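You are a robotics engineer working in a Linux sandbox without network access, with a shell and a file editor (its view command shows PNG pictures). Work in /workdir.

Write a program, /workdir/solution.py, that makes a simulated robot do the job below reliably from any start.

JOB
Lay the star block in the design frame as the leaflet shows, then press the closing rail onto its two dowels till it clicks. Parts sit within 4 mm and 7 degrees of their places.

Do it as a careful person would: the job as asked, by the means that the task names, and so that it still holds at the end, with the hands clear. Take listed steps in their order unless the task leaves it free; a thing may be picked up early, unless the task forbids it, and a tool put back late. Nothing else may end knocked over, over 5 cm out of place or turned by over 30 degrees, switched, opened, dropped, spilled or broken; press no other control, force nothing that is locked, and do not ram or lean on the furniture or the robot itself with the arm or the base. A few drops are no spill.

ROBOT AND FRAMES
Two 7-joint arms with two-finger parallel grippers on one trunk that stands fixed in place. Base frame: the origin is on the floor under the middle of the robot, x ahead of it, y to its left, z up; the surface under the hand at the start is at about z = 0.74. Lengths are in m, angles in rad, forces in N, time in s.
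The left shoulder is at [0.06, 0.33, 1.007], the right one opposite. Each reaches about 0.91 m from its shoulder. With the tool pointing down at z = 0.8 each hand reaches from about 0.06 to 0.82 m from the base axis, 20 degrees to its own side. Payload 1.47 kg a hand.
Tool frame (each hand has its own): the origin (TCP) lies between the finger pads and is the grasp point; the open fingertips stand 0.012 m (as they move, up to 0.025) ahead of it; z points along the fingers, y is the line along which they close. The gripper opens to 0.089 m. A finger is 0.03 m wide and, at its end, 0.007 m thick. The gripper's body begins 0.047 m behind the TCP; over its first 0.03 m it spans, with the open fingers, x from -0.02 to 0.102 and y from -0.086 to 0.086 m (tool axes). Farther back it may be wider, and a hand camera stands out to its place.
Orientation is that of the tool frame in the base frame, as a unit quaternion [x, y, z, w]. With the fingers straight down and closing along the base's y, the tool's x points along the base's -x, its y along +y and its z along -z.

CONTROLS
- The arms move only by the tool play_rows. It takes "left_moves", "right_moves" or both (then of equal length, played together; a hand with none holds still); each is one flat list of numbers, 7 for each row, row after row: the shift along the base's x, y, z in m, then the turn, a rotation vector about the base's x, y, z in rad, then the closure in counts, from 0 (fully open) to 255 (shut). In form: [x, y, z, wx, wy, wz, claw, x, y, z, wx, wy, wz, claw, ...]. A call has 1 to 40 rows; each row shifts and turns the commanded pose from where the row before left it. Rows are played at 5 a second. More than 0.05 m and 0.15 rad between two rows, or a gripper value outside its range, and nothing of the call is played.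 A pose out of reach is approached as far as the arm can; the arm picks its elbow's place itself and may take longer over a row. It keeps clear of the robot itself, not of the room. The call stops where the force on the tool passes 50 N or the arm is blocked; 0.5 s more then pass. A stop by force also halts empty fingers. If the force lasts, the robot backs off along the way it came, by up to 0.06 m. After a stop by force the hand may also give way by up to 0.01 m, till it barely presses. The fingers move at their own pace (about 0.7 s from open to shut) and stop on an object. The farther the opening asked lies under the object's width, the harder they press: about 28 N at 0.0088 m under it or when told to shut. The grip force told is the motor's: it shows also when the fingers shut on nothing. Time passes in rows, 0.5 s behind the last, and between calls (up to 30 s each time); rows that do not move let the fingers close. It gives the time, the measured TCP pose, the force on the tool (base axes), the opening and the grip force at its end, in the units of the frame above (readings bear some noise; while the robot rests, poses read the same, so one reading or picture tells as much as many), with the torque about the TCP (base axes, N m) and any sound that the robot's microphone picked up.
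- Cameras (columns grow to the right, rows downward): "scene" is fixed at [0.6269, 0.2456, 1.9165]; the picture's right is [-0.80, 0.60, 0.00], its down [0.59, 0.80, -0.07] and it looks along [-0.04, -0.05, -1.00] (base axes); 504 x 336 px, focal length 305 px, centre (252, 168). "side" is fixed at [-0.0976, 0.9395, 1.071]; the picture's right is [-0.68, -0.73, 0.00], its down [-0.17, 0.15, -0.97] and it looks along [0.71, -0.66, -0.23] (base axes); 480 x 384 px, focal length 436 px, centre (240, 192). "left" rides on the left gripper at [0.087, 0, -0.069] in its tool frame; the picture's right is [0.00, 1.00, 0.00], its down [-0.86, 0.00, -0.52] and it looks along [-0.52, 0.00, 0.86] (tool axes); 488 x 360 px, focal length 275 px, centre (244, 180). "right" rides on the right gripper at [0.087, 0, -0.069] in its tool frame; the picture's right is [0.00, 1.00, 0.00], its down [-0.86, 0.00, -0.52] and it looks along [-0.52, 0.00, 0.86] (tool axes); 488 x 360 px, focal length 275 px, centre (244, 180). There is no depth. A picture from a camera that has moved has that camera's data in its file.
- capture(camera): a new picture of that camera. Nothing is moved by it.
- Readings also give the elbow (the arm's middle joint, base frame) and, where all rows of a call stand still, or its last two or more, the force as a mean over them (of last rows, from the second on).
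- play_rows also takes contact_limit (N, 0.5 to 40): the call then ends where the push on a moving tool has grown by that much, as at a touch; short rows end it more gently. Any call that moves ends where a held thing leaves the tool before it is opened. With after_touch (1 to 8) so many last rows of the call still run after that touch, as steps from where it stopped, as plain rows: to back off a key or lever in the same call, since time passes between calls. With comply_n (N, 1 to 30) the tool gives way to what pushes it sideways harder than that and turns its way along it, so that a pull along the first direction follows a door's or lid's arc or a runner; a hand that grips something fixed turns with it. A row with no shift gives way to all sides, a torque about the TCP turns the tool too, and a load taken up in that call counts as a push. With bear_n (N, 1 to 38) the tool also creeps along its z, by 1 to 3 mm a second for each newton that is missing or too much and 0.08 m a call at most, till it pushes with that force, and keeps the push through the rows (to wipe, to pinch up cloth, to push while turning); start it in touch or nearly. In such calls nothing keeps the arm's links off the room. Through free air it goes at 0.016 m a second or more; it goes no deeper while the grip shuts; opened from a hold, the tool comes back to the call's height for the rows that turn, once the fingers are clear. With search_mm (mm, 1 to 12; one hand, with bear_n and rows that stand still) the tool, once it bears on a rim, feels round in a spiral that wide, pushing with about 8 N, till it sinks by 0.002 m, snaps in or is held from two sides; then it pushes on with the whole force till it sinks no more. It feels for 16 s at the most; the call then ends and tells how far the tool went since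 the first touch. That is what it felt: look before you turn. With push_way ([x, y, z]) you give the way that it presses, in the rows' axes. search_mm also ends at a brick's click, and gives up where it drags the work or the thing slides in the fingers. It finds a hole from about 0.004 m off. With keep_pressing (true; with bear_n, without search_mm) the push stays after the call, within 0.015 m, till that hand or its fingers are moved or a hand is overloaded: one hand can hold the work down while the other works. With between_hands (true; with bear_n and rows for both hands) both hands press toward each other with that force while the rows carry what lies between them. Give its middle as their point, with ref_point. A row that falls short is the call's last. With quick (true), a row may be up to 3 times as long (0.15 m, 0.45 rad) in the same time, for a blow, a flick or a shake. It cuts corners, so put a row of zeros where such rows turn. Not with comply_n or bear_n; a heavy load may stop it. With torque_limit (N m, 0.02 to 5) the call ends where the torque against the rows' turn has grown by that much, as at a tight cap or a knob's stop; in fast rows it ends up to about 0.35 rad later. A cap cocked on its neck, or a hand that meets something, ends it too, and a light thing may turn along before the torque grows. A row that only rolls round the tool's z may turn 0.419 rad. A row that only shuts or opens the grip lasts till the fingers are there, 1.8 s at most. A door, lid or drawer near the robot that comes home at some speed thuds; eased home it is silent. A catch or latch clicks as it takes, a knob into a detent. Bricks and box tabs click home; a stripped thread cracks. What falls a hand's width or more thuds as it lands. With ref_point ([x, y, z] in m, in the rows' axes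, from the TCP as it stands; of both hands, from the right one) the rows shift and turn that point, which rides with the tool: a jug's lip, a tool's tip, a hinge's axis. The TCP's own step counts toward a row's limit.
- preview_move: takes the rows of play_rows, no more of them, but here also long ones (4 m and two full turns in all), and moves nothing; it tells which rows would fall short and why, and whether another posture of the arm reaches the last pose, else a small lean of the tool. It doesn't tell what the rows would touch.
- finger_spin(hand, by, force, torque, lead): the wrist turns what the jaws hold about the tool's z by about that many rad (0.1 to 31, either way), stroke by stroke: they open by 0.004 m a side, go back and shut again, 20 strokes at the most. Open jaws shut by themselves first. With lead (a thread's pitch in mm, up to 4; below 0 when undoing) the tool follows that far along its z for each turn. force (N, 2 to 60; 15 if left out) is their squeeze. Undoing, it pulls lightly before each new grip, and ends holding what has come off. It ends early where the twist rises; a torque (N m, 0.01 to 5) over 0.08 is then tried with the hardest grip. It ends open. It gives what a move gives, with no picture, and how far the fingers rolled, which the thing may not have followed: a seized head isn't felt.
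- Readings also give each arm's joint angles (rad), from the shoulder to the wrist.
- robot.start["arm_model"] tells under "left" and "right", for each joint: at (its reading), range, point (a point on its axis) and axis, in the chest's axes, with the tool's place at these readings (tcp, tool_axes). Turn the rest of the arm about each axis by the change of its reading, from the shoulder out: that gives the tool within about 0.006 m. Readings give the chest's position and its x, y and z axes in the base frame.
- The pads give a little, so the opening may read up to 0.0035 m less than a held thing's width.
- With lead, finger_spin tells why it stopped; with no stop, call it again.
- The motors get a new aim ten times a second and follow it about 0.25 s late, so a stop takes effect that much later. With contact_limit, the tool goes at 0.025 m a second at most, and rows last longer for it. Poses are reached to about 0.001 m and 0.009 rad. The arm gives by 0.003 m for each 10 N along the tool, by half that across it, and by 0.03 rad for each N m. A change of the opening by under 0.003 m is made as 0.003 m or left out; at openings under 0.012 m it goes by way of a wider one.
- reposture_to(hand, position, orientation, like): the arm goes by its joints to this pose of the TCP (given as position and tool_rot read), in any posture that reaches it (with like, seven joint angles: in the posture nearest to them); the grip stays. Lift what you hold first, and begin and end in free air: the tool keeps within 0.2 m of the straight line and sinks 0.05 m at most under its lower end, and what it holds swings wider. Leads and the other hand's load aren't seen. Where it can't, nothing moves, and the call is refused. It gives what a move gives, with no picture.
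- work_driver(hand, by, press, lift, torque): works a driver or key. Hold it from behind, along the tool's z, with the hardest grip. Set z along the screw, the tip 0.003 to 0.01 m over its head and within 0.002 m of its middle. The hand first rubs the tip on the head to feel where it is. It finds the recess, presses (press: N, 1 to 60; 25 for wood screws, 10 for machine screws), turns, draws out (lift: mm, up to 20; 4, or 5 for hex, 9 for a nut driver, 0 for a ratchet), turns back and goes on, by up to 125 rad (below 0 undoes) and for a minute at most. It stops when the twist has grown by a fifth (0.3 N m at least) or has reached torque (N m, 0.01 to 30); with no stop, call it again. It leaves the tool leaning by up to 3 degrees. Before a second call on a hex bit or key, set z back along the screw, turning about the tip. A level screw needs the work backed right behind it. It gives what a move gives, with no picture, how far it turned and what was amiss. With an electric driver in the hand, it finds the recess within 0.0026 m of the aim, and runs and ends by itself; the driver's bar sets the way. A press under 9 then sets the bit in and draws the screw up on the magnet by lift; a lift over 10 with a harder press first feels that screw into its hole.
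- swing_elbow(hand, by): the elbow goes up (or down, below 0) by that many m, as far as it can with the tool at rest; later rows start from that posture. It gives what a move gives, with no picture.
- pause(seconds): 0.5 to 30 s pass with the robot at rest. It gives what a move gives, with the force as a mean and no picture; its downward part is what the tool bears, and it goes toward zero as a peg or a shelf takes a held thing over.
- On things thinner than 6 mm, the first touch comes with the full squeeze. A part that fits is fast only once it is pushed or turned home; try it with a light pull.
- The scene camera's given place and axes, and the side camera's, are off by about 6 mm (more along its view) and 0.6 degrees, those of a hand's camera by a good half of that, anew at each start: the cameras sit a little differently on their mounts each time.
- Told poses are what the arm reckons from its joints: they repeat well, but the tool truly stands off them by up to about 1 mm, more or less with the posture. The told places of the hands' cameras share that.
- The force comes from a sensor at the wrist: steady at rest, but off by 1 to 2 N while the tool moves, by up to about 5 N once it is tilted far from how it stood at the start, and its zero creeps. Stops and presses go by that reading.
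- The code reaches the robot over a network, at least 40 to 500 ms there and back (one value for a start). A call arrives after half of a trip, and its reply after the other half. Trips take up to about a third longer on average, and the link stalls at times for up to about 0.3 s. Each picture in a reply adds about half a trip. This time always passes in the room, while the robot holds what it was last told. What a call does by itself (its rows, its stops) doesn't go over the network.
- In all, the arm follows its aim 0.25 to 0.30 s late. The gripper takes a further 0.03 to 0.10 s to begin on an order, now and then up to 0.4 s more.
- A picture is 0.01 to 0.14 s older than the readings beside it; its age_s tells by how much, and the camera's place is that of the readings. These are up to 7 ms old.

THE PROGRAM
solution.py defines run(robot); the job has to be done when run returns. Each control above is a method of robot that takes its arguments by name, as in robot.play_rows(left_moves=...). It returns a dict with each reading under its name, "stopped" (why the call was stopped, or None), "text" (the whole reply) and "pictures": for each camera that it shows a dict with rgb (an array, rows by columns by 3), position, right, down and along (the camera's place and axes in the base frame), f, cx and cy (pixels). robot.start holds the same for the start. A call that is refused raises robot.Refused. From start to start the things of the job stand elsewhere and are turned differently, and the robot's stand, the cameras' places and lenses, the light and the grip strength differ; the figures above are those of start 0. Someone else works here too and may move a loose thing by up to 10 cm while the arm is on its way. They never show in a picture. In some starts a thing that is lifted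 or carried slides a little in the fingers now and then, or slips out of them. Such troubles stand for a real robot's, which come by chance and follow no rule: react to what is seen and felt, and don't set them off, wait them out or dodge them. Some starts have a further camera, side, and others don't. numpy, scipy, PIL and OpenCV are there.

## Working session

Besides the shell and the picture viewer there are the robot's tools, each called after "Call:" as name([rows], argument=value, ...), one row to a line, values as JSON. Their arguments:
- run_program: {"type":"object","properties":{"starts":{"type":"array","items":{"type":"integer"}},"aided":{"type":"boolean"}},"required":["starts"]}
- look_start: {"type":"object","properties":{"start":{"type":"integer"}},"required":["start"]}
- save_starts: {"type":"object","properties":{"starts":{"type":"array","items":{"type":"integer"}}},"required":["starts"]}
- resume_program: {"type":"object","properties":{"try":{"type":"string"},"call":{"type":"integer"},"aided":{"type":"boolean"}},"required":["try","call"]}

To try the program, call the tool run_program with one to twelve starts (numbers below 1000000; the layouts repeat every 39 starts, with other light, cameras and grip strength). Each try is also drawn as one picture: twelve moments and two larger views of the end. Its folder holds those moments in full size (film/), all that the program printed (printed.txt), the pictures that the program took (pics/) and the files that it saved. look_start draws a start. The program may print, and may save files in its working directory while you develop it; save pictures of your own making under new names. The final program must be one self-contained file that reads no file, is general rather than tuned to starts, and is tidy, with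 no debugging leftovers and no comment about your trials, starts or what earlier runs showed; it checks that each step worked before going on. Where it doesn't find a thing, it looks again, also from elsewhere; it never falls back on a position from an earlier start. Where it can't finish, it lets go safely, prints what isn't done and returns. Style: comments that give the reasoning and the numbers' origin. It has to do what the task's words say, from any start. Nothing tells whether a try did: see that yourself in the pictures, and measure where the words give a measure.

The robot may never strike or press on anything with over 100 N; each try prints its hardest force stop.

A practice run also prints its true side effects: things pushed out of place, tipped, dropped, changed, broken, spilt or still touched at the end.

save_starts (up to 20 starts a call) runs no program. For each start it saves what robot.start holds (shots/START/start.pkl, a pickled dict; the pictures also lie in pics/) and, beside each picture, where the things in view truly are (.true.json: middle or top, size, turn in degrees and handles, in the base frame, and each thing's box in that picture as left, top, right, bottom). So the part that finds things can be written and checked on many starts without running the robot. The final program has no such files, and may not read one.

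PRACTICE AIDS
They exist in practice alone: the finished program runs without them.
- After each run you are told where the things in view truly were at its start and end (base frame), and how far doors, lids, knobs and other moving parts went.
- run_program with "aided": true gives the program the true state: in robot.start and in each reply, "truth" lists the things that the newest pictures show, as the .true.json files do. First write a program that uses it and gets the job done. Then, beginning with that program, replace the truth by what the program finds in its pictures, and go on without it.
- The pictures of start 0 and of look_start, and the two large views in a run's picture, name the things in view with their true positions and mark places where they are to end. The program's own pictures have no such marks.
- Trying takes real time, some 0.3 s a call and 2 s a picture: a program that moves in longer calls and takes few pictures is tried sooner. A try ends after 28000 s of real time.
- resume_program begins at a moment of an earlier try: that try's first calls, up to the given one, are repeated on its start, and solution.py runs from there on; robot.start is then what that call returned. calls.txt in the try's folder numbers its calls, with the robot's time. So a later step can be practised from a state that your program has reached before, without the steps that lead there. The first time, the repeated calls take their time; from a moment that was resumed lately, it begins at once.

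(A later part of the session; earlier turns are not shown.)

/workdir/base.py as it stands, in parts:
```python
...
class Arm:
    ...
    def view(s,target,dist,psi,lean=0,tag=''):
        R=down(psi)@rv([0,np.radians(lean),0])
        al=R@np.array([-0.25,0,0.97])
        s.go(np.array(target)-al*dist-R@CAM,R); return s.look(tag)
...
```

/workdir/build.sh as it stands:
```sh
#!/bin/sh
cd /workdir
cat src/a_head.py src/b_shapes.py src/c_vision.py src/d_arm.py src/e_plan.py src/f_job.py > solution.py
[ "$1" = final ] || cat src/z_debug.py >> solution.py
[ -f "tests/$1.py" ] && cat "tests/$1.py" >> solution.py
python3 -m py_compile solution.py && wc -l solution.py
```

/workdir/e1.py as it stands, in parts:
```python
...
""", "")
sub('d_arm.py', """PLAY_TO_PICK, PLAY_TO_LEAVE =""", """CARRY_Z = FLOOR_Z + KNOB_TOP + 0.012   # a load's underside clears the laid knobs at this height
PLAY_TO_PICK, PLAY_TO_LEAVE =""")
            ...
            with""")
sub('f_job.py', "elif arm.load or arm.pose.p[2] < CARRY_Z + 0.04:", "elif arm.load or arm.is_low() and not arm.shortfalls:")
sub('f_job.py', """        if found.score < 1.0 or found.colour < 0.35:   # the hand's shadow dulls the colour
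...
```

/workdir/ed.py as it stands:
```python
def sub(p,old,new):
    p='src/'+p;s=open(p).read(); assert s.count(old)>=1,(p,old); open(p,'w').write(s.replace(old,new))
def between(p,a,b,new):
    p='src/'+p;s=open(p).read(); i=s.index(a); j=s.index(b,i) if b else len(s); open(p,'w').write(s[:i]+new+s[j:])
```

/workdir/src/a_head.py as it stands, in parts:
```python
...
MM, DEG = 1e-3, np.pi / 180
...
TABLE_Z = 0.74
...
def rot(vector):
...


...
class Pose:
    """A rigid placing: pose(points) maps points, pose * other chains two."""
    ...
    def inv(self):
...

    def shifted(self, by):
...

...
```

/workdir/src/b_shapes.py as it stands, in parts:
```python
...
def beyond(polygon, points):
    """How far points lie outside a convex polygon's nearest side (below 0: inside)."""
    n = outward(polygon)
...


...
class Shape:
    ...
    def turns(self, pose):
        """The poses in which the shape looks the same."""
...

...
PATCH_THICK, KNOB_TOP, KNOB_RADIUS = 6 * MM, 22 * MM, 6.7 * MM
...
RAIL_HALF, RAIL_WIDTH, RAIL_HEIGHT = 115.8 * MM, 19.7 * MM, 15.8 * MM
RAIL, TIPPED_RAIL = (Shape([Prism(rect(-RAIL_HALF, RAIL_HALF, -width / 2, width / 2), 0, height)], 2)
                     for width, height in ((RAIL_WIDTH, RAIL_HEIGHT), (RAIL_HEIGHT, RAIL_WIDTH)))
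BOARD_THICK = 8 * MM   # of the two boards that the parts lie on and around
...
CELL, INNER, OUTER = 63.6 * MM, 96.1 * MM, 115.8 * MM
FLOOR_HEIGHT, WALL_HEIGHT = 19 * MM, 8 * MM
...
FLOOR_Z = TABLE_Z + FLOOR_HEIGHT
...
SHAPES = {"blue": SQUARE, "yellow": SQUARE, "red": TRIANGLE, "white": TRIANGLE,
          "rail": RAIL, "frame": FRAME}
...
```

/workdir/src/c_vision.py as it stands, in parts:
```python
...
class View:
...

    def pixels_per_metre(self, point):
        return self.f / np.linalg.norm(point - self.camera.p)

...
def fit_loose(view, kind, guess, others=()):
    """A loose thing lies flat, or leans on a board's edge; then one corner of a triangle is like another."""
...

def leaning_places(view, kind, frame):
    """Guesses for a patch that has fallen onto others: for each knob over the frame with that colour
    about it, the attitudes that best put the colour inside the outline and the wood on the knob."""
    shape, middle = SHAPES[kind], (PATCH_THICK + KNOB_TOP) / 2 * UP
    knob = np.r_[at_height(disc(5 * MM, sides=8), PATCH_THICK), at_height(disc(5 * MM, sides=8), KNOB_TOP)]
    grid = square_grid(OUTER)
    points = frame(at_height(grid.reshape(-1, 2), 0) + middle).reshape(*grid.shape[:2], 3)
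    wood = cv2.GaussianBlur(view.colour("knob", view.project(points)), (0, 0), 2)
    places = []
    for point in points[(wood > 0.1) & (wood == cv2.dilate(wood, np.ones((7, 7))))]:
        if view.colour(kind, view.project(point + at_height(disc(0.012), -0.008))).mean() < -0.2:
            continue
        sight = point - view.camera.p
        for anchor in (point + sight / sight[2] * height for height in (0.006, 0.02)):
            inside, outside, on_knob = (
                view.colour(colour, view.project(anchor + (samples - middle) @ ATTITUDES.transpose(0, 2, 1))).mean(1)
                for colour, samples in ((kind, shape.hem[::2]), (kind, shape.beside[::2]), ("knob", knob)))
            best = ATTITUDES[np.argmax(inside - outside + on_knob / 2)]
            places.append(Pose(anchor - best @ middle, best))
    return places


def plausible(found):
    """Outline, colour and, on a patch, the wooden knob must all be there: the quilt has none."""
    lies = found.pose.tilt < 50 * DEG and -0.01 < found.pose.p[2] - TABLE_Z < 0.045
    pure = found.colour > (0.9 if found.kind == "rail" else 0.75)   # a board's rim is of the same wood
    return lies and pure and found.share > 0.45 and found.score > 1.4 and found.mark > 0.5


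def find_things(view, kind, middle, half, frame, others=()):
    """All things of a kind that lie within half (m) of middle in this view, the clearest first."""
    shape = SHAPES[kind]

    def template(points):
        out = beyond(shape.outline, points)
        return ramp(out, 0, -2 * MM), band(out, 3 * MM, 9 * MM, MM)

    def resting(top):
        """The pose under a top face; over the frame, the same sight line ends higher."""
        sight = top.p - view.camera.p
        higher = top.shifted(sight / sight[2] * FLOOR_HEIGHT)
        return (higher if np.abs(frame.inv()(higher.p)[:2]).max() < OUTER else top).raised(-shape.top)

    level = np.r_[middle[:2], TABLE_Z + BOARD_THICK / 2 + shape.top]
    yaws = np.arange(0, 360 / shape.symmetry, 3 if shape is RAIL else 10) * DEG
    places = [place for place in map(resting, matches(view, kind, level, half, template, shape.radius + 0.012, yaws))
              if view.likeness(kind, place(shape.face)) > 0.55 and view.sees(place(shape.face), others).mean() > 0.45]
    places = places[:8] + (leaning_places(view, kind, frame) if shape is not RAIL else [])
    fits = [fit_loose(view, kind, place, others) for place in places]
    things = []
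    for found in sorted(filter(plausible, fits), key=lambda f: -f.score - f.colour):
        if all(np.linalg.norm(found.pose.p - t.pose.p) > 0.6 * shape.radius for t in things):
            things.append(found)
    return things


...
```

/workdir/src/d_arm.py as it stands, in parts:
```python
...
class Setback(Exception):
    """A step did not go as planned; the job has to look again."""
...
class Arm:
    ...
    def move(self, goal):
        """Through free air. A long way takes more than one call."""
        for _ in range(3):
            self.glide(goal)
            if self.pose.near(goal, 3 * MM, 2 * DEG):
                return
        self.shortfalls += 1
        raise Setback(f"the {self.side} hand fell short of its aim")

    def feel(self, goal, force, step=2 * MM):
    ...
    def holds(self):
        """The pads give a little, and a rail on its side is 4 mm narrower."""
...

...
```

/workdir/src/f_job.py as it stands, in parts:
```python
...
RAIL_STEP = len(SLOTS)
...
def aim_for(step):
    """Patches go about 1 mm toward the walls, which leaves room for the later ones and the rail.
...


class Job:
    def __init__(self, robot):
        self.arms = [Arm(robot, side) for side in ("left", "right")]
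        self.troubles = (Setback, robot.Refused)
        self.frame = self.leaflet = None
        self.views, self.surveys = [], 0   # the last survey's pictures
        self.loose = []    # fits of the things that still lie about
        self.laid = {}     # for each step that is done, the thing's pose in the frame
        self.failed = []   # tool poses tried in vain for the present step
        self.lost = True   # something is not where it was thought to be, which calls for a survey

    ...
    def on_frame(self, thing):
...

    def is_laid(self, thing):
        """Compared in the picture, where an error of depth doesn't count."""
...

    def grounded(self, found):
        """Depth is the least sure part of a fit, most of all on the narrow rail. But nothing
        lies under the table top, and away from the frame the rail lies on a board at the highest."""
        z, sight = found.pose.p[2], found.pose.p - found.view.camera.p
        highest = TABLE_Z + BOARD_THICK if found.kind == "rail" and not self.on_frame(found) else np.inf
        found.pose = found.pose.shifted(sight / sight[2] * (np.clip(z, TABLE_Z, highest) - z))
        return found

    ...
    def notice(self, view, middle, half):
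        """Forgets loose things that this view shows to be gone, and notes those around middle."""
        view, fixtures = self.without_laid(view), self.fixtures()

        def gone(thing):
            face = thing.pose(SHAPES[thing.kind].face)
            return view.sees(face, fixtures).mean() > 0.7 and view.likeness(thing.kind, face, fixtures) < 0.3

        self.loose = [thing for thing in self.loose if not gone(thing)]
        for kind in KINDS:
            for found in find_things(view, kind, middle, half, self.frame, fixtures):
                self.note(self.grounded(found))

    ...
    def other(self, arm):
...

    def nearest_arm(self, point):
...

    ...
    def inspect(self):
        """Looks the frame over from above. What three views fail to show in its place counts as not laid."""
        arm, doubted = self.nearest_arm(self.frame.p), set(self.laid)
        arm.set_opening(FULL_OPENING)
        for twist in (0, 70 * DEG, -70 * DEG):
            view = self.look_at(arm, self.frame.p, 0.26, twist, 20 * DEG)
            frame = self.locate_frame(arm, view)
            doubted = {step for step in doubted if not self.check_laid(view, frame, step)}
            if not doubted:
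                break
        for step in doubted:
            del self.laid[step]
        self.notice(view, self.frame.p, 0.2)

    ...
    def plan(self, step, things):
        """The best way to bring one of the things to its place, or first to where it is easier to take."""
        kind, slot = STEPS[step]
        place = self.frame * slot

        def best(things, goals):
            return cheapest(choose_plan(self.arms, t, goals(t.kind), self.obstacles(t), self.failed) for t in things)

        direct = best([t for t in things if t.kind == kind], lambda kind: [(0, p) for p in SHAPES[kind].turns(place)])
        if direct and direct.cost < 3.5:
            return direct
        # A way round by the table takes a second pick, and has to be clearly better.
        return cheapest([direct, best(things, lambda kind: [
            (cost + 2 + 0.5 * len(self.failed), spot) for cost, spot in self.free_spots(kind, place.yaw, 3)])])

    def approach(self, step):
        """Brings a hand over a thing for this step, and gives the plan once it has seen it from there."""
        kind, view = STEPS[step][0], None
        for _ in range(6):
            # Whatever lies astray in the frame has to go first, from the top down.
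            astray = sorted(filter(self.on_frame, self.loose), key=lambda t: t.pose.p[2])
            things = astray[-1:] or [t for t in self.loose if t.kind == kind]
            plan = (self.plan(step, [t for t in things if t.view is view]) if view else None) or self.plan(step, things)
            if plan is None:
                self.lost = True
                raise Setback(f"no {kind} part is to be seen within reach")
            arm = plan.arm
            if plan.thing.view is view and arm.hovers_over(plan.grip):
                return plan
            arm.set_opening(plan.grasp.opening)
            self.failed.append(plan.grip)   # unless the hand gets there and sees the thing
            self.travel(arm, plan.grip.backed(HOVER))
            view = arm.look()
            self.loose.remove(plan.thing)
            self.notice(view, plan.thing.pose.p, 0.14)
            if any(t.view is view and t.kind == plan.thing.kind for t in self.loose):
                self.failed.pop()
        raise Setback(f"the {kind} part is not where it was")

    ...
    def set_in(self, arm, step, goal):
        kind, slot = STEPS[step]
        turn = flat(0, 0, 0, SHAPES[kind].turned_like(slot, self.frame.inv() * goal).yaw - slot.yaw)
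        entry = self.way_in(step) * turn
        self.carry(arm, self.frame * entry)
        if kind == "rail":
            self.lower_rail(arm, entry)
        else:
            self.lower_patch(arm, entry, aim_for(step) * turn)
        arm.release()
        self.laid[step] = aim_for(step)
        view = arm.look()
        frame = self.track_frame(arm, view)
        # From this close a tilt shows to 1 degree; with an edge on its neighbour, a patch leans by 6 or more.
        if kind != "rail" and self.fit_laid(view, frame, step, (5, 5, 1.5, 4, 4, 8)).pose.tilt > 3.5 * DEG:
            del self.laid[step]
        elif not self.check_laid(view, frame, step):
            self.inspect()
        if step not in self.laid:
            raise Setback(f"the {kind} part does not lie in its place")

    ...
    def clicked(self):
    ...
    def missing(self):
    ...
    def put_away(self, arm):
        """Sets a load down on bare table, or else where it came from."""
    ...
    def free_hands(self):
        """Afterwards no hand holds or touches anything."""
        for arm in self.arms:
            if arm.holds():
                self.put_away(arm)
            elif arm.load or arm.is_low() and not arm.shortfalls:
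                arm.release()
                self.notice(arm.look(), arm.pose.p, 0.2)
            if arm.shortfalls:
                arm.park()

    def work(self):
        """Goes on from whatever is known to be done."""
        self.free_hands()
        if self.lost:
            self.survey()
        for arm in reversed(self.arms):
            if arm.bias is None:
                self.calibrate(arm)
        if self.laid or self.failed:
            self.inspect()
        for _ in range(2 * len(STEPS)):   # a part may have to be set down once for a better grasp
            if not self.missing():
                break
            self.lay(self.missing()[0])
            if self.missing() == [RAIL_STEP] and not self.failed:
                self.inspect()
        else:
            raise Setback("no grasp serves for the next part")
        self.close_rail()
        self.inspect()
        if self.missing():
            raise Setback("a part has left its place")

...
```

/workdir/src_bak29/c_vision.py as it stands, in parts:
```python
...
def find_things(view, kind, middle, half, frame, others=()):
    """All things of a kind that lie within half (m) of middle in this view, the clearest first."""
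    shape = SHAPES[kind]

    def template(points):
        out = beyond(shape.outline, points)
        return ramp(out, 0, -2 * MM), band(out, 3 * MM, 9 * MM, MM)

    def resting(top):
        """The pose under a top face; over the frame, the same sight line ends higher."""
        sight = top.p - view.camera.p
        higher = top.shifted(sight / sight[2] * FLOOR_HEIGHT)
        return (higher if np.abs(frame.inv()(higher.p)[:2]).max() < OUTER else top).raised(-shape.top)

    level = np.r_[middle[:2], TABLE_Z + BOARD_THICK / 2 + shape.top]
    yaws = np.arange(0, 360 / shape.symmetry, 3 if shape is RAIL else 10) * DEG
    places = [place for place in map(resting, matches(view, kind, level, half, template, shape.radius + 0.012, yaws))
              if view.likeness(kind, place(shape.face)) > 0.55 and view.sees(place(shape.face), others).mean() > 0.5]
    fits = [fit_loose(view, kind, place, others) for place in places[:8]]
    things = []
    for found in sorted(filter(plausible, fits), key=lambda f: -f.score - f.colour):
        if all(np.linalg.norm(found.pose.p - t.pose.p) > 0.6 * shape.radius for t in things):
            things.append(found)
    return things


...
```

```bash
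cd /workdir && python3 - <<'E'
from ed import *
sub('c_vision.py','''    def pixels_per_metre(self, point):''','''    def at_level(self, pose, z):
        """A pose moved along its line of sight to this height."""
        sight = pose.p - self.camera.p
        return pose.shifted(sight / sight[2] * (z - pose.p[2]))

    def pixels_per_metre(self, point):''')
sub('c_vision.py','''        sight = top.p - view.camera.p
        higher = top.shifted(sight / sight[2] * FLOOR_HEIGHT)
''','''        higher = view.at_level(top, top.p[2] + FLOOR_HEIGHT)
''')
sub('c_vision.py','''        sight = point - view.camera.p
        for anchor in (point + sight / sight[2] * height for height in (0.006, 0.02)):
''','''        for anchor in (view.at_level(Pose(point), point[2] + height).p for height in (0.006, 0.02)):
''')
sub('f_job.py','''        z, sight = found.pose.p[2], found.pose.p - found.view.camera.p
        highest = TABLE_Z + BOARD_THICK if found.kind == "rail" and not self.on_frame(found) else np.inf
        found.pose = found.pose.shifted(sight / sight[2] * (np.clip(z, TABLE_Z, highest) - z))
''','''        highest = TABLE_Z + BOARD_THICK if found.kind == "rail" and not self.on_frame(found) else np.inf
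        found.pose = found.view.at_level(found.pose, np.clip(found.pose.p[2], TABLE_Z, highest))
''')
sub('c_vision.py','''    places = places[:8] + (leaning_places(view, kind, frame) if shape is not RAIL else [])
''','''    places = places[:8] + (fallen_rails(view, places, frame) if shape is RAIL else fallen_patches(view, kind, frame))
''')
sub('c_vision.py','def leaning_places(','def fallen_patches(')
sub('c_vision.py','''def plausible(found):''','''def fallen_rails(view, places, frame):
    """Further guesses for a rail that may lie on the knobs, or slope from the frame down to the table."""
    return [view.at_level(place, FLOOR_Z + height) * Pose(R=rot([0, slope, 0]))
            for place in places[:2] if np.abs(frame.inv()(place.p)[:2]).max() < OUTER + RAIL_HALF / 2
            for height, slope in ((KNOB_TOP, 0), (0, 10 * DEG), (0, -10 * DEG))]


def plausible(found):''')
sub('c_vision.py','found.pose.p[2] - TABLE_Z < 0.045','found.pose.p[2] - TABLE_Z < 0.05')
E
python3 y22.py
```

```text
41 0.78 7/0 0/1 -2/1 2/0 3/0
45 0.78 9/0 0/1 2/2 6/0 1/0
49 0.78 1/1 2/1 -1/1 -2/0 1/1 2/0
52 0.79 1/5 - -1/6 -21/8 4/5s 3/3s 1/4 5/5 - 0/6 2/5 0/1s
60 0.78 4/0 9/0 10/0 2/0 1/0
62 0.78 - 0/2 -!
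64 0.78 3/3 3/2 8/0 1/2 1/0
68 0.77 -1/9 0/10 -1/9 -s -3/9s -2/8s 0/10 1/3 -! 17/2s 1/10 -1/9s
47 53 1.0687079024764727
```

```bash
cd /workdir && python3 - <<'E'
from ed import *
sub('c_vision.py','''    places = places[:8] + (fallen_rails(view, places, frame) if shape is RAIL else fallen_patches(view, kind, frame))
    fits = [fit_loose(view, kind, place, others) for place in places]
''','''    fits = [fit_loose(view, kind, place, others) for place in places[:8]]
    if shape is not RAIL or not any(map(plausible, fits)):
        fallen = fallen_rails(view, places, frame) if shape is RAIL else fallen_patches(view, kind, frame)
        fits += [fit_loose(view, kind, place, others) for place in fallen]
''')
sub('f_job.py','''            astray = sorted(filter(self.on_frame, self.loose), key=lambda t: t.pose.p[2])
            things = astray[-1:] or [t for t in self.loose if t.kind == kind]
''','''            astray = [t for t in self.loose if self.on_frame(t)]
            things = ([t for t in astray if all(other.pose.p[2] < t.pose.p[2] + PATCH_THICK for other in astray)]
                      or [t for t in self.loose if t.kind == kind])
''')
sub('f_job.py','''        direct = best([t for t in things if t.kind == kind], lambda kind: [(0, p) for p in SHAPES[kind].turns(place)])
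''','''        in_the_way = [t for t in self.loose if beyond(SHAPES[kind].outline, place.inv()(t.pose.p)[:2]) < KNOB_RADIUS]
        direct = best([t for t in things if t.kind == kind and all(other is t for other in in_the_way)],
                      lambda kind: [(0, p) for p in SHAPES[kind].turns(place)])
''')
sub('d_arm.py','''                return
        self.shortfalls += 1
''','''                return
            if np.linalg.norm(self.force) > 8:   # the sensor's own error stays under that
                raise Setback(f"the {self.side} hand met something")
        self.shortfalls += 1
''')
E
python3 y22.py; grep -B4 "SETBACK.*fell short" runs/031_start{41,62,45,68,49}/log.txt | grep -v "find_\|look\|^--" | cut -c1-150 | sed 's/runs.031_//; s/.log.txt//; s/  */ /g' | head -60
```

```text
41 0.78 2/0 0/1 -2/1 2/0 1/1
45 0.78 3/0 0/1 -1/1 4/1 1/0
49 0.78 1/1 1/0 -1/1 -2/0 1/1 2/0
52 0.79 -9/1 - -9/2 -15/1 -!s -16/0s -9/0 5/5 - -1/6 2/5 0/1s
60 0.78 4/0 -3/1 -4/0 2/0 1/0
62 0.78 - 0/2 -!
64 0.78 0/1 1/1 -7/0 1/2 1/0
68 0.77 0/6 0/10 -1/9 -s -3/9s 0/9s 0/10 1/3 -! 17/2s 1/10 -1/9s
46 53 0.7223223155399539
start41- 505.9 fit frame [608.9 19.3 760.6] y-0.0 t0.1 sup 0.80 out 0.00 col 0.00 mark 0.00 share 0.06 n 89
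start41- 507.9 press F [-3.8 0.5 13.7] [619.1 -55.9 820.2]
start41- 509.3 press F [-2.8 1.2 21.2] [620.2 -56.3 816.5]
start41- 510.6 press F [-1.9 0.9 28.5] [620.1 -56.3 816.4]
start41: 510.6 SETBACK the right hand fell short of its aim
start62- 321.0 fit frame [603.3 18. 758.4] y-8.0 t0.3 sup 0.56 out 0.00 col 0.00 mark 0.00 share 0.12 n 213
start62- 322.5 press F [-0.2 -2.2 11.9] [675.3 71.8 819.3]
start62- 323.7 press F [-0.6 -2.1 18.2] [676. 72.8 816.3]
start62- 324.9 press F [-0.1 -1.4 23.2] [675.9 72.7 815.4]
start62: 324.9 SETBACK the right hand fell short of its aim
start62- 695.9 FAULT drop over the frame
start62- 698.5 grip w 0.0 [ 0.8 -0.2 -0.8]
start62- 698.5 SETBACK injected drop
start62- 698.5 FREE
start62: 702.6 SETBACK the right hand fell short of its aim
start45- 374.1 fit frame [580.8 31.2 759.7] y-5.2 t0.1 sup 0.83 out 0.00 col 0.00 mark 0.00 share 0.34 n 199
start45- 376.3 press F [-4.6 1. 11.4] [652.4 89. 818.7]
start45- 377.8 press F [-2.2 1.4 17.7] [653.2 88.6 815.1]
start45- 379.4 press F [-1.9 1.5 23.4] [653.3 88.5 815. ]
start45: 379.4 SETBACK the left hand fell short of its aim
start45- 703.1 fit frame [581.5 30.7 759.5] y-5.8 t0.2 sup 0.82 out 0.00 col 0.00 mark 0.00 share 0.27 n 157
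start45- 705.4 press F [-2.3 -2.2 15.3] [581.9 -47.3 821. ]
start45- 706.9 press F [-2. -0.6 23.5] [581.9 -47.4 817.2]
start45- 708.5 press F [-2.3 0.6 31.4] [582. -47.8 817.1]
start45: 708.5 SETBACK the right hand fell short of its aim
start68- 352.4 fit frame [588.6 115.4 759.2] y0.5 t0.0 sup 0.87 out 0.00 col 0.00 mark 0.00 share 0.34 n 188
start68- 354.7 press F [-4.8 1.7 13.9] [653. 180.5 817.3]
start68- 356.3 press F [-4.6 2.3 22.4] [653.9 180.2 815.2]
start68- 357.8 press F [-7. 3.3 32.1] [654. 179.7 815.1]
start68: 357.8 SETBACK the left hand fell short of its aim
start68- 704.6 fit frame [588.7 116.4 759.3] y0.4 t0.3 sup 0.76 out 0.00 col 0.01 mark 0.00 share 0.09 n 123
start68- 706.9 press F [-2.7 -0.2 11.8] [574.7 66.6 817.3]
start68- 708.5 press F [-1.5 0.8 19.4] [575.3 66.6 814.9]
start68- 710.0 press F [-1.4 0.2 27.2] [575.4 66.6 814.4]
start68: 710.0 SETBACK the right hand fell short of its aim
start49-1363.0 fit frame [534.3 73.5 759.2] y1.7 t0.1 sup 0.81 out 0.00 col 0.00 mark 0.00 share 0.11 n 109
start49-1364.6 press F [-2.5 1.2 16.5] [521.1 150.9 816. ]
start49-1365.9 press F [-4.3 1.5 30.7] [521.8 150.3 814.6]
start49-1367.2 press F [-3.6 0.7 42.2] [522.4 150.4 814.3]
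start49:1367.2 SETBACK the left hand fell short of its aim
start49-1426.9 fit frame [536.4 73.1 759.8] y2.0 t0.0 sup 0.89 out 0.00 col 0.00 mark 0.00 share 0.09 n 74
start49-1428.8 press F [-2.3 -1.1 14.5] [518.6 149.2 820.4]
start49-1430.1 press F [ 0.3 -0.2 23.6] [519.2 149.4 817.8]
start49-1431.4 press F [ 0.6 -0.8 33.5] [519.3 149.4 817.7]
start49:1431.4 SETBACK the right hand fell short of its aim
start49-1431.4 FREE
start49-1432.8 press F [ 4.7 2.6 17.6] [518. 148.8 817.6]
start49:1435.5 SETBACK the right hand fell short of its aim
start49-1500.1 fit frame [534.4 73.4 759.2] y1.7 t0.1 sup 0.68 out 0.00 col 0.00 mark 0.00 share 0.27 n 113
start49-1501.8 press F [-1.8 0.3 16.4] [519.9 148.6 817.3]
start49-1503.2 press F [-2.2 0.4 29. ] [520.4 148.5 816.4]
start49-1504.5 press F [-1.2 0.8 39. ] [520.9 148.4 816.2]
start49:1504.5 SETBACK the left hand fell short of its aim
start49-1561.0 fit frame [536.4 72.6 758.9] y1.9 t0.2 sup 0.68 out 0.00 col 0.00 mark 0.00 share 0.09 n 165
start49-1562.8 press F [-2.4 -0.7 12.7] [516.7 147.8 817.8]
start49-1564.0 press F [-1.1 1.1 19.5] [517.1 148. 814.9]
start49-1565.3 press F [ 0.1 3. 27.3] [517.1 148. 814.6]
start49:1565.3 SETBACK the right hand fell short of its aim
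start49-1621.2 fit frame [536.6 72.6 759. ] y2.1 t0.2 sup 0.68 out 0.00 col 0.00 mark 0.00 share 0.09 n 160
start49-1623.0 press F [-1.1 -0.8 12. ] [516.2 146.5 817.5]
```

```bash
cd /workdir && python3 - <<'E'
from ed import *
sub('f_job.py','''        in_the_way = [t for t in self.loose if beyond(SHAPES[kind].outline, place.inv()(t.pose.p)[:2]) < KNOB_RADIUS]
        direct = best([t for t in things if t.kind == kind and all(other is t for other in in_the_way)],
                      lambda kind: [(0, p) for p in SHAPES[kind].turns(place)])
''','''        # What may hide laid parts goes to the table, so that their places can be looked at first.
        ready = [t for t in things if t.kind == kind and not (self.doubted and self.on_frame(t))]
        direct = best(ready, lambda kind: [(0, pose) for pose in SHAPES[kind].turns(place)])
''')
sub('f_job.py','''        self.failed = []   # tool poses''','''        self.doubted = {}  # the same for those that the last inspection did not bear out
        self.failed = []   # tool poses''')
sub('f_job.py','''        arm, doubted = self.nearest_arm(self.frame.p), set(self.laid)
''','''        self.laid = {**self.doubted, **self.laid}   # they may only have been hidden
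        arm, doubted = self.nearest_arm(self.frame.p), set(self.laid)
''')
sub('f_job.py','''        for step in doubted:
            del self.laid[step]
''','''        self.doubted = {step: self.laid.pop(step) for step in doubted}
''')
sub('f_job.py','''        self.laid[step] = aim_for(step)
''','''        self.laid[step] = aim_for(step)
        self.doubted.pop(step, None)
''')
sub('f_job.py','''            if self.missing() == [RAIL_STEP] and not self.failed:
''','''            if self.doubted or self.missing() == [RAIL_STEP] and not self.failed:
''')
E
grep -n "def inspect" -A18 src/f_job.py; grep -n "def work" -A26 src/f_job.py
```

```text
247:    def inspect(self):
248-        """Looks the frame over from above. What three views fail to show in its place counts as not laid."""
249-        self.laid = {**self.doubted, **self.laid}   # they may only have been hidden
250-        arm, doubted = self.nearest_arm(self.frame.p), set(self.laid)
251-        arm.set_opening(FULL_OPENING)
252-        for twist in (0, 70 * DEG, -70 * DEG):
253-            view = self.look_at(arm, self.frame.p, 0.26, twist, 20 * DEG)
254-            frame = self.locate_frame(arm, view)
255-            doubted = {step for step in doubted if not self.check_laid(view, frame, step)}
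256-            if not doubted:
257-                break
258-        self.doubted = {step: self.laid.pop(step) for step in doubted}
259-        self.notice(view, self.frame.p, 0.2)
260-
261-    # ------------------------------------------------------------ taking
262-
263-    def plan(self, step, things):
264-        """The best way to bring one of the things to its place, or first to where it is easier to take."""
265-        kind, slot = STEPS[step]
557:    def work(self):
558-        """Goes on from whatever is known to be done."""
559-        self.free_hands()
560-        if self.lost:
561-            self.survey()
562-        for arm in reversed(self.arms):
563-            if arm.bias is None:
564-                self.calibrate(arm)
565-        if self.laid or self.failed:
566-            self.inspect()
567-        for _ in range(2 * len(STEPS)):   # a part may have to be set down once for a better grasp
568-            if not self.missing():
569-                break
570-            self.lay(self.missing()[0])
571-            if self.doubted or self.missing() == [RAIL_STEP] and not self.failed:
572-                self.inspect()
573-        else:
574-            raise Setback("no grasp serves for the next part")
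575-        self.close_rail()
576-        self.inspect()
577-        if self.missing():
578-            raise Setback("a part has left its place")
579-
580-    def let_go(self):
581-        """Leaves both hands empty and at rest, whatever else fails."""
582-        with contextlib.suppress(*self.troubles):
583-            self.free_hands()
```

```bash
cd /workdir && python3 - <<'E'
from ed import *
sub('f_job.py','''        self.doubted = {step: self.laid.pop(step) for step in doubted}
''','''        self.doubted = {step: self.laid.pop(step) for step in doubted}
        if self.clicked():   # then the rail is home, and pulling at it would lift the whole frame
            self.laid.setdefault(RAIL_STEP, aim_for(RAIL_STEP))
''')
sub('f_job.py','''            if arm.holds():
                self.put_away(arm)
''','''            if arm.holds() and not (arm.load == "rail" and self.clicked()):
                self.put_away(arm)
''')
sub('f_job.py','if not gone(thing)]','if not gone(thing) and not self.is_laid(thing)]')
E
./build.sh fault
```

```text
1739 solution.py
```

Call:
run_program(starts=[52,49,68,45,70,72], aided=true)

```text
start 52: the program ran to its end; ended at 830 s after 459 calls; force stops 0; side effects: none; picture: runs/032_start52/film.png
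truly, at the start (base frame, m): design frame middle [0.577, 0.112, 0.755], turned -84.0 degrees; yellow square patch middle [0.59, 0.441, 0.759], turned -91.0 degrees; blue square patch middle [0.509, 0.61, 0.756], turned -141.0 degrees; red triangle patch middle [0.53, -0.08, 0.759], turned -92.0 degrees; white triangle patch middle [0.278, -0.125, 0.752], turned -179.0 degrees; blue square patch middle [0.444, 0.393, 0.757], turned -10.0 degrees; red triangle patch middle [0.607, -0.171, 0.759], turned -1.0 degrees; white triangle patch middle [0.484, -0.302, 0.759], turned -111.0 degrees; blue square patch middle [0.453, 0.516, 0.758], turned -78.0 degrees; red triangle patch middle [0.695, -0.272, 0.759], turned 54.0 degrees; white triangle patch middle [0.616, -0.085, 0.759], turned 174.0 degrees; blue square patch middle [0.584, 0.358, 0.759], turned -96.0 degrees; red triangle patch middle [0.704, -0.169, 0.759], turned 94.0 degrees; white triangle patch middle [0.696, -0.091, 0.759], turned -91.0 degrees; closing rail middle [0.727, 0.468, 0.756], turned -132.0 degrees; star block triangle parts board middle [0.609, -0.169, 0.744], turned -94.0 degrees
truly, at the end (base frame, m): design frame middle [0.577, 0.112, 0.755], turned -84.0 degrees; yellow square patch middle [0.578, 0.112, 0.77], turned -84.0 degrees; blue square patch middle [0.633, 0.183, 0.77], turned -174.0 degrees; red triangle patch middle [0.639, 0.117, 0.771], turned 6.0 degrees; white triangle patch middle [0.569, 0.177, 0.771], turned -84.0 degrees; blue square patch middle [0.522, 0.041, 0.771], turned 6.0 degrees; red triangle patch middle [0.584, 0.05, 0.771], turned -84.0 degrees; white triangle patch middle [0.514, 0.102, 0.771], turned 7.0 degrees; blue square patch middle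 [0.508, 0.168, 0.77], turned -84.0 degrees; red triangle patch middle [0.572, 0.175, 0.771], turned 96.0 degrees; white triangle patch middle [0.641, 0.12, 0.771], turned -173.0 degrees; blue square patch middle [0.647, 0.055, 0.771], turned -84.0 degrees; red triangle patch middle [0.517, 0.106, 0.771], turned -173.0 degrees; white triangle patch middle [0.586, 0.047, 0.771], turned 96.0 degrees; closing rail middle [0.472, 0.1, 0.767], turned -84.0 degrees; doll quilt middle [0.591, -0.432, 0.759], its own corners [[0.567, -0.474, 0.741], [0.502, -0.421, 0.741], [0.723, -0.432, 0.741], [0.675, -0.547, 0.741]], 26% lying open
Looking again: injected drop.
Looking again: the fingers met something on their way to the white part.
Looking again: injected drop.
Looking again: injected drop.
Looking again: injected drop.
Done: the star block is laid and the rail has clicked home.
t 830.2 views 152

start 49: the program ran to its end; ended at 2686 s after 923 calls; force stops 0; side effects: none; picture: runs/032_start49/film.png
truly, at the start (base frame, m): design frame middle [0.535, 0.073, 0.755], turned -88.0 degrees; yellow square patch middle [0.586, 0.355, 0.759], turned -87.0 degrees; blue square patch middle [0.516, 0.504, 0.757], turned 68.0 degrees; red triangle patch middle [0.494, -0.152, 0.759], turned -83.0 degrees; white triangle patch middle [0.332, -0.123, 0.752], turned 16.0 degrees; blue square patch middle [0.27, 0.239, 0.751], turned 36.0 degrees; red triangle patch middle [0.585, -0.23, 0.759], turned 8.0 degrees; white triangle patch middle [0.512, -0.32, 0.759], turned 97.0 degrees; blue square patch middle [0.633, 0.545, 0.751], turned 15.0 degrees; red triangle patch middle [0.592, -0.31, 0.759], turned -87.0 degrees; white triangle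 patch middle [0.579, -0.144, 0.759], turned -177.0 degrees; blue square patch middle [0.586, 0.272, 0.759], turned -92.0 degrees; red triangle patch middle [0.702, -0.271, 0.759], turned 116.0 degrees; white triangle patch middle [0.659, -0.137, 0.759], turned -82.0 degrees; closing rail middle [0.676, 0.355, 0.756], turned -90.0 degrees; star block triangle parts board middle [0.586, -0.228, 0.744], turned -85.0 degrees
truly, at the end (base frame, m): design frame middle [0.535, 0.073, 0.755], turned -88.0 degrees; yellow square patch middle [0.536, 0.072, 0.77], turned -88.0 degrees; blue square patch middle [0.597, 0.139, 0.77], turned 2.0 degrees; red triangle patch middle [0.538, 0.01, 0.77], turned -88.0 degrees; white triangle patch middle [0.54, 0.008, 0.771], turned 92.0 degrees; blue square patch middle [0.475, 0.006, 0.771], turned 2.0 degrees; red triangle patch middle [0.474, 0.072, 0.77], turned -178.0 degrees; white triangle patch middle [0.533, 0.136, 0.771], turned -89.0 degrees; blue square patch middle [0.601, 0.011, 0.77], turned 2.0 degrees; red triangle patch middle [0.599, 0.074, 0.771], turned 3.0 degrees; white triangle patch middle [0.601, 0.077, 0.771], turned -178.0 degrees; blue square patch middle [0.471, 0.134, 0.77], turned -88.0 degrees; red triangle patch middle [0.536, 0.134, 0.771], turned 92.0 degrees; white triangle patch middle [0.472, 0.068, 0.771], turned 2.0 degrees; closing rail middle [0.495, 0.12, 0.784], turned 98.0 degrees; doll quilt middle [0.591, -0.482, 0.759], its own corners [[0.567, -0.524, 0.741], [0.502, -0.471, 0.741], [0.723, -0.482, 0.741], [0.675, -0.597, 0.741]], 26% lying open
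Looking again: the blue part has moved.
Looking again: injected drop.
Looking again: no blue part is to be seen within reach.
Looking again: injected drop.
Looking again: injected drop.
Looking again: injected drop.
Looking again: no blue part is to be seen within reach.
Looking again: no blue part is to be seen within reach.
Looking again: no blue part is to be seen within reach.
Looking again: no blue part is to be seen within reach.
Looking again: no blue part is to be seen within reach.
Looking again: no blue part is to be seen within reach.
Looking again: no blue part is to be seen within reach.
Looking again: no blue part is to be seen within reach.
Looking again: no blue part is to be seen within reach.
Looking again: no blue part is to be seen within reach.
Looking again: no blue part is to be seen within reach.
Looking again: no blue part is to be seen within reach.
Looking again: no blue part is to be seen within reach.
Looking again: no blue part is to be seen within reach.
Looking again: no blue part is to be seen within reach.
Looking again: no blue part is to be seen within reach.
Looking again: no blue part is to be seen within reach.
Looking again: no blue part is to be seen within reach.
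Looking again: no blue part is to be seen within reach.
Looking again: no blue part is to be seen within reach.
Looking again: no blue part is to be seen within reach.
Looking again: no blue part is to be seen within reach.
Looking again: no blue part is to be seen within reach.
Looking again: no blue part is to be seen within reach.
Not done: blue part (step 10 of 14) not laid; red part (step 12 of 14) not laid; rail part (step 14 of 14) not laid; rail not clicked home.
t 2686.3 views 346

start 68: the program ran to its end; ended at 898 s after 426 calls; force stops 0; side effects: none; picture: runs/032_start68/film.png
truly, at the start (base frame, m): design frame middle [0.589, 0.116, 0.755], turned -90.0 degrees; yellow square patch middle [0.583, 0.44, 0.759], turned -88.0 degrees; blue square patch middle [0.465, 0.5, 0.759], turned 78.0 degrees; red triangle patch middle [0.346, 0.137, 0.752], turned 29.0 degrees; white triangle patch middle [0.427, -0.198, 0.76], turned -64.0 degrees; blue square patch middle [0.445, 0.365, 0.758], turned -114.0 degrees; red triangle patch middle [0.558, -0.174, 0.759], turned -1.0 degrees; white triangle patch middle [0.438, -0.295, 0.76], turned 81.0 degrees; blue square patch middle [0.654, 0.59, 0.756], turned 89.0 degrees; red triangle patch middle [0.641, -0.291, 0.759], turned 5.0 degrees; white triangle patch middle [0.566, -0.089, 0.759], turned 174.0 degrees; blue square patch middle [0.582, 0.357, 0.759], turned -93.0 degrees; red triangle patch middle [0.766, -0.208, 0.752], turned 101.0 degrees; white triangle patch middle [0.646, -0.094, 0.759], turned -91.0 degrees; closing rail middle [0.743, 0.429, 0.754], turned 155.0 degrees; star block triangle parts board middle [0.559, -0.173, 0.744], turned -94.0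 degrees
truly, at the end (base frame, m): design frame middle [0.589, 0.116, 0.755], turned -90.0 degrees; yellow square patch middle [0.59, 0.117, 0.77], turned -89.0 degrees; blue square patch middle [0.654, 0.053, 0.77], turned 0.0 degrees; red triangle patch middle [0.589, 0.053, 0.771], turned -89.0 degrees; white triangle patch middle [0.588, 0.182, 0.771], turned -89.0 degrees; blue square patch middle [0.527, 0.051, 0.771], turned -90.0 degrees; red triangle patch middle [0.652, 0.116, 0.771], turned 0.0 degrees; white triangle patch middle [0.592, 0.051, 0.771], turned 90.0 degrees; blue square patch middle [0.527, 0.18, 0.77], turned 1.0 degrees; red triangle patch middle [0.591, 0.181, 0.771], turned 90.0 degrees; white triangle patch middle [0.654, 0.118, 0.771], turned -180.0 degrees; blue square patch middle [0.652, 0.181, 0.77], turned -90.0 degrees; red triangle patch middle [0.528, 0.118, 0.771], turned -179.0 degrees; white triangle patch middle [0.526, 0.114, 0.771], turned 0.0 degrees; closing rail middle [0.483, 0.116, 0.767], turned -90.0 degrees; doll quilt middle [0.591, -0.432, 0.759], its own corners [[0.567, -0.474, 0.741], [0.502, -0.421, 0.741], [0.723, -0.432, 0.741], [0.675, -0.547, 0.741]], 26% lying open
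Looking again: injected drop.
Looking again: injected drop.
Looking again: injected drop.
Looking again: injected drop.
Done: the star block is laid and the rail has clicked home.
t 897.3 views 135

start 45: the program ran to its end; ended at 1610 s after 664 calls; force stops 0; side effects: none; picture: runs/032_start45/film.png
truly, at the start (base frame, m): design frame middle [0.581, 0.032, 0.755], turned -95.0 degrees; yellow square patch middle [0.572, 0.327, 0.759], turned -85.0 degrees; blue square patch middle [0.456, 0.261, 0.759], turned 158.0 degrees; red triangle patch middle [0.485, -0.172, 0.759], turned -83.0 degrees; white triangle patch middle [0.492, -0.255, 0.759], turned -88.0 degrees; blue square patch middle [0.574, 0.432, 0.759], turned 23.0 degrees; red triangle patch middle [0.574, -0.251, 0.759], turned 8.0 degrees; white triangle patch middle [0.451, -0.376, 0.759], turned -87.0 degrees; blue square patch middle [0.788, 0.354, 0.751], turned -172.0 degrees; red triangle patch middle [0.534, -0.403, 0.756], turned -175.0 degrees; white triangle patch middle [0.57, -0.165, 0.759], turned -177.0 degrees; blue square patch middle [0.567, 0.233, 0.759], turned -163.0 degrees; red triangle patch middle [0.678, -0.278, 0.759], turned 106.0 degrees; white triangle patch middle [0.65, -0.159, 0.759], turned -82.0 degrees; closing rail middle [0.666, 0.366, 0.756], turned 85.0 degrees; star block triangle parts board middle [0.576, -0.25, 0.744], turned -85.0 degrees
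truly, at the end (base frame, m): design frame middle [0.581, 0.032, 0.755], turned -95.0 degrees; yellow square patch middle [0.583, 0.032, 0.77], turned -95.0 degrees; blue square patch middle [0.525, 0.101, 0.77], turned 175.0 degrees; red triangle patch middle [0.644, 0.025, 0.771], turned -6.0 degrees; white triangle patch middle [0.587, 0.096, 0.771], turned -95.0 degrees; blue square patch middle [0.651, 0.088, 0.77], turned -5.0 degrees; red triangle patch middle [0.575, -0.033, 0.771], turned -95.0 degrees; white triangle patch middle [0.518, 0.036, 0.771], turned -5.0 degrees; blue square patch middle [0.514, -0.026, 0.77], turned 175.0 degrees; red triangle patch middle [0.521, 0.038, 0.771], turned 175.0 degrees; white triangle patch middle [0.646, 0.027, 0.771], turned 175.0 degrees; blue square patch middle [0.639, -0.038, 0.77], turned 175.0 degrees; red triangle patch middle [0.59, 0.093, 0.771], turned 85.0 degrees; white triangle patch middle [0.577, -0.034, 0.771], turned 85.0 degrees; closing rail middle [0.476, 0.042, 0.767], turned -95.0 degrees; doll quilt middle [0.591, -0.532, 0.759], its own corners [[0.567, -0.574, 0.741], [0.502, -0.521, 0.741], [0.723, -0.532, 0.741], [0.675, -0.647, 0.741]], 26% lying open
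Looking again: injected drop.
Looking again: injected drop.
Looking again: injected drop.
Looking again: injected drop.
Looking again: the fingers met something on their way to the rail part.
Looking again: the fingers missed the rail part.
Looking again: the fingers met something on their way to the rail part.
Done: the star block is laid and the rail has clicked home.
t 1609.7 views 219

start 70: the program ran to its end; ended at 938 s after 488 calls; force stops 0; side effects: none; picture: runs/032_start70/film.png
truly, at the start (base frame, m): design frame middle [0.611, 0.118, 0.755], turned -84.0 degrees; yellow square patch middle [0.636, 0.405, 0.759], turned -87.0 degrees; blue square patch middle [0.468, 0.593, 0.751], turned -112.0 degrees; red triangle patch middle [0.518, -0.11, 0.759], turned -81.0 degrees; white triangle patch middle [0.528, -0.192, 0.759], turned -86.0 degrees; blue square patch middle [0.337, 0.195, 0.751], turned -134.0 degrees; red triangle patch middle [0.611, -0.185, 0.759], turned 10.0 degrees; white triangle patch middle [0.513, -0.308, 0.759], turned -52.0 degrees; blue square patch middle [0.562, 0.605, 0.751], turned 85.0 degrees; red triangle patch middle [0.619, -0.295, 0.759], turned 60.0 degrees; white triangle patch middle [0.603, -0.099, 0.759], turned -175.0 degrees; blue square patch middle [0.484, 0.405, 0.756], turned 174.0 degrees; red triangle patch middle [0.872, -0.185, 0.752], turned 31.0 degrees; white triangle patch middle [0.706, -0.082, 0.759], turned -175.0 degrees; closing rail middle [0.754, 0.456, 0.756], turned -58.0 degrees; doll quilt middle [0.641, -0.432, 0.759], its own corners [[0.617, -0.475, 0.741], [0.552, -0.421, 0.741], [0.772, -0.433, 0.741], [0.724, -0.547, 0.741]], 26% lying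 open
truly, at the end (base frame, m): design frame middle [0.61, 0.119, 0.755], turned -84.0 degrees; yellow square patch middle [0.611, 0.12, 0.77], turned -84.0 degrees; blue square patch middle [0.667, 0.189, 0.77], turned -174.0 degrees; red triangle patch middle [0.673, 0.123, 0.771], turned 6.0 degrees; white triangle patch middle [0.604, 0.184, 0.771], turned -84.0 degrees; blue square patch middle [0.554, 0.048, 0.77], turned -175.0 degrees; red triangle patch middle [0.618, 0.057, 0.771], turned -85.0 degrees; white triangle patch middle [0.547, 0.11, 0.771], turned 6.0 degrees; blue square patch middle [0.681, 0.061, 0.77], turned 6.0 degrees; red triangle patch middle [0.607, 0.182, 0.771], turned 96.0 degrees; white triangle patch middle [0.675, 0.127, 0.771], turned -174.0 degrees; blue square patch middle [0.543, 0.176, 0.77], turned -174.0 degrees; red triangle patch middle [0.55, 0.113, 0.771], turned -174.0 degrees; white triangle patch middle [0.62, 0.054, 0.771], turned 96.0 degrees; closing rail middle [0.505, 0.108, 0.767], turned 96.0 degrees; doll quilt middle [0.641, -0.432, 0.759], its own corners [[0.617, -0.475, 0.741], [0.552, -0.421, 0.741], [0.772, -0.433, 0.741], [0.724, -0.547, 0.741]], 26% lying open
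Looking again: injected drop.
Looking again: injected drop.
Looking again: injected drop.
Looking again: injected drop.
Done: the star block is laid and the rail has clicked home.
t 937.8 views 153

start 72: the program ran to its end; ended at 850 s after 450 calls; force stops 0; side effects: none; picture: runs/032_start72/film.png
truly, at the start (base frame, m): design frame middle [0.621, 0.022, 0.755], turned -88.0 degrees; yellow square patch middle [0.636, 0.305, 0.759], turned -87.0 degrees; blue square patch middle [0.52, 0.472, 0.756], turned 60.0 degrees; red triangle patch middle [0.546, -0.184, 0.759], turned -86.0 degrees; white triangle patch middle [0.484, -0.302, 0.757], turned -105.0 degrees; blue square patch middle [0.551, 0.206, 0.759], turned -175.0 degrees; red triangle patch middle [0.632, -0.267, 0.759], turned 5.0 degrees; white triangle patch middle [0.49, -0.415, 0.757], turned -101.0 degrees; blue square patch middle [0.677, 0.484, 0.751], turned 164.0 degrees; red triangle patch middle [0.7, -0.364, 0.759], turned 70.0 degrees; white triangle patch middle [0.632, -0.181, 0.759], turned 180.0 degrees; blue square patch middle [0.376, 0.129, 0.751], turned -77.0 degrees; red triangle patch middle [0.897, -0.304, 0.752], turned -91.0 degrees; white triangle patch middle [0.712, -0.178, 0.759], turned -85.0 degrees; closing rail middle [0.804, 0.329, 0.754], turned 137.0 degrees; star block triangle parts board middle [0.633, -0.265, 0.744], turned -88.0 degrees
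truly, at the end (base frame, m): design frame middle [0.621, 0.022, 0.755], turned -88.0 degrees; yellow square patch middle [0.622, 0.022, 0.77], turned -89.0 degrees; blue square patch middle [0.557, 0.085, 0.771], turned 2.0 degrees; red triangle patch middle [0.622, -0.041, 0.771], turned -89.0 degrees; white triangle patch middle [0.618, 0.087, 0.771], turned -88.0 degrees; blue square patch middle [0.683, 0.087, 0.77], turned -178.0 degrees; red triangle patch middle [0.683, 0.023, 0.771], turned 1.0 degrees; white triangle patch middle [0.625, -0.044, 0.771], turned 92.0 degrees; blue square patch middle [0.56, -0.044, 0.771], turned 91.0 degrees; red triangle patch middle [0.622, 0.084, 0.771], turned 92.0 degrees; white triangle patch middle [0.686, 0.024, 0.771], turned -178.0 degrees; blue square patch middle [0.686, -0.041, 0.77], turned -88.0 degrees; red triangle patch middle [0.561, 0.022, 0.771], turned -179.0 degrees; white triangle patch middle [0.557, 0.018, 0.771], turned 1.0 degrees; closing rail middle [0.515, 0.019, 0.767], turned 92.0 degrees; doll quilt middle [0.641, -0.532, 0.759], its own corners [[0.617, -0.574, 0.741], [0.552, -0.521, 0.741], [0.773, -0.532, 0.741], [0.725, -0.647, 0.741]], 26% lying open
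Looking again: injected drop.
Looking again: injected drop.
Looking again: injected drop.
Looking again: injected drop.
Looking again: the part is not where it should be in the fingers.
Done: the star block is laid and the rail has clicked home.
t 850.3 views 142
```

```bash
cd /workdir; ls; ls src tests; wc -l src/*; cat build.sh
```

```text
__pycache__
base.py
build.sh
cs.py
dv.py
e.py
e1.py
e2.py
e3.py
e4.py
ed.py
ev.py
g1.py
g2.py
kin.py
lf.py
lg.sh
m0.npy
mkres.py
mont.py
mounts.pkl
pics
rows.pkl
rs.py
runs
sb.sh
shots
solution.py
src
src_bak17
src_bak25
src_bak29
st.py
start0
t1.py
t2.py
t3.py
t4.py
t5.py
t6.py
t7.py
t8.py
t9.py
tests
u1.py
u10.py
u11.py
u12.py
u13.py
u14.py
u15.py
u2.py
u3.py
u4.py
u5.py
u6.py
u7.py
u8.py
u9.py
v
vis0.py
w1.py
w2.py
w3.py
w4.py
w5.py
w6.py
x1.py
x2.py
x3.pkl
x3.py
x4.py
x4a.pkl
x4b.pkl
x5.py
x6.py
x7.py
x8.py
x8a.txt
x8b.txt
x9.py
x9a.pkl
x9b.pkl
y1.py
y10.py
y10a.txt
y10b.txt
y11.py
y12.py
y13.py
y14.py
y15.py
y16.py
y17.py
y18.py
y19.py
y2.py
y20.py
y21.py
y22.py
y3.py
y4.py
y5.py
y6.pkl
y6.py
y7.py
y8.py
y8a.txt
y8b.txt
y9.py
src:
a_head.py
b_shapes.py
c_vision.py
d_arm.py
e_plan.py
f_job.py
z_debug.py

tests:
fault.py
flip.py
park.py
resume.py
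wig.py
   83 src/a_head.py
  184 src/b_shapes.py
  495 src/c_vision.py
  171 src/d_arm.py
  116 src/e_plan.py
  610 src/f_job.py
   66 src/z_debug.py
 1725 total
#!/bin/sh
cd /workdir
cat src/a_head.py src/b_shapes.py src/c_vision.py src/d_arm.py src/e_plan.py src/f_job.py > solution.py
[ "$1" = final ] || cat src/z_debug.py >> solution.py
[ -f "tests/$1.py" ] && cat "tests/$1.py" >> solution.py
python3 -m py_compile solution.py && wc -l solution.py
```

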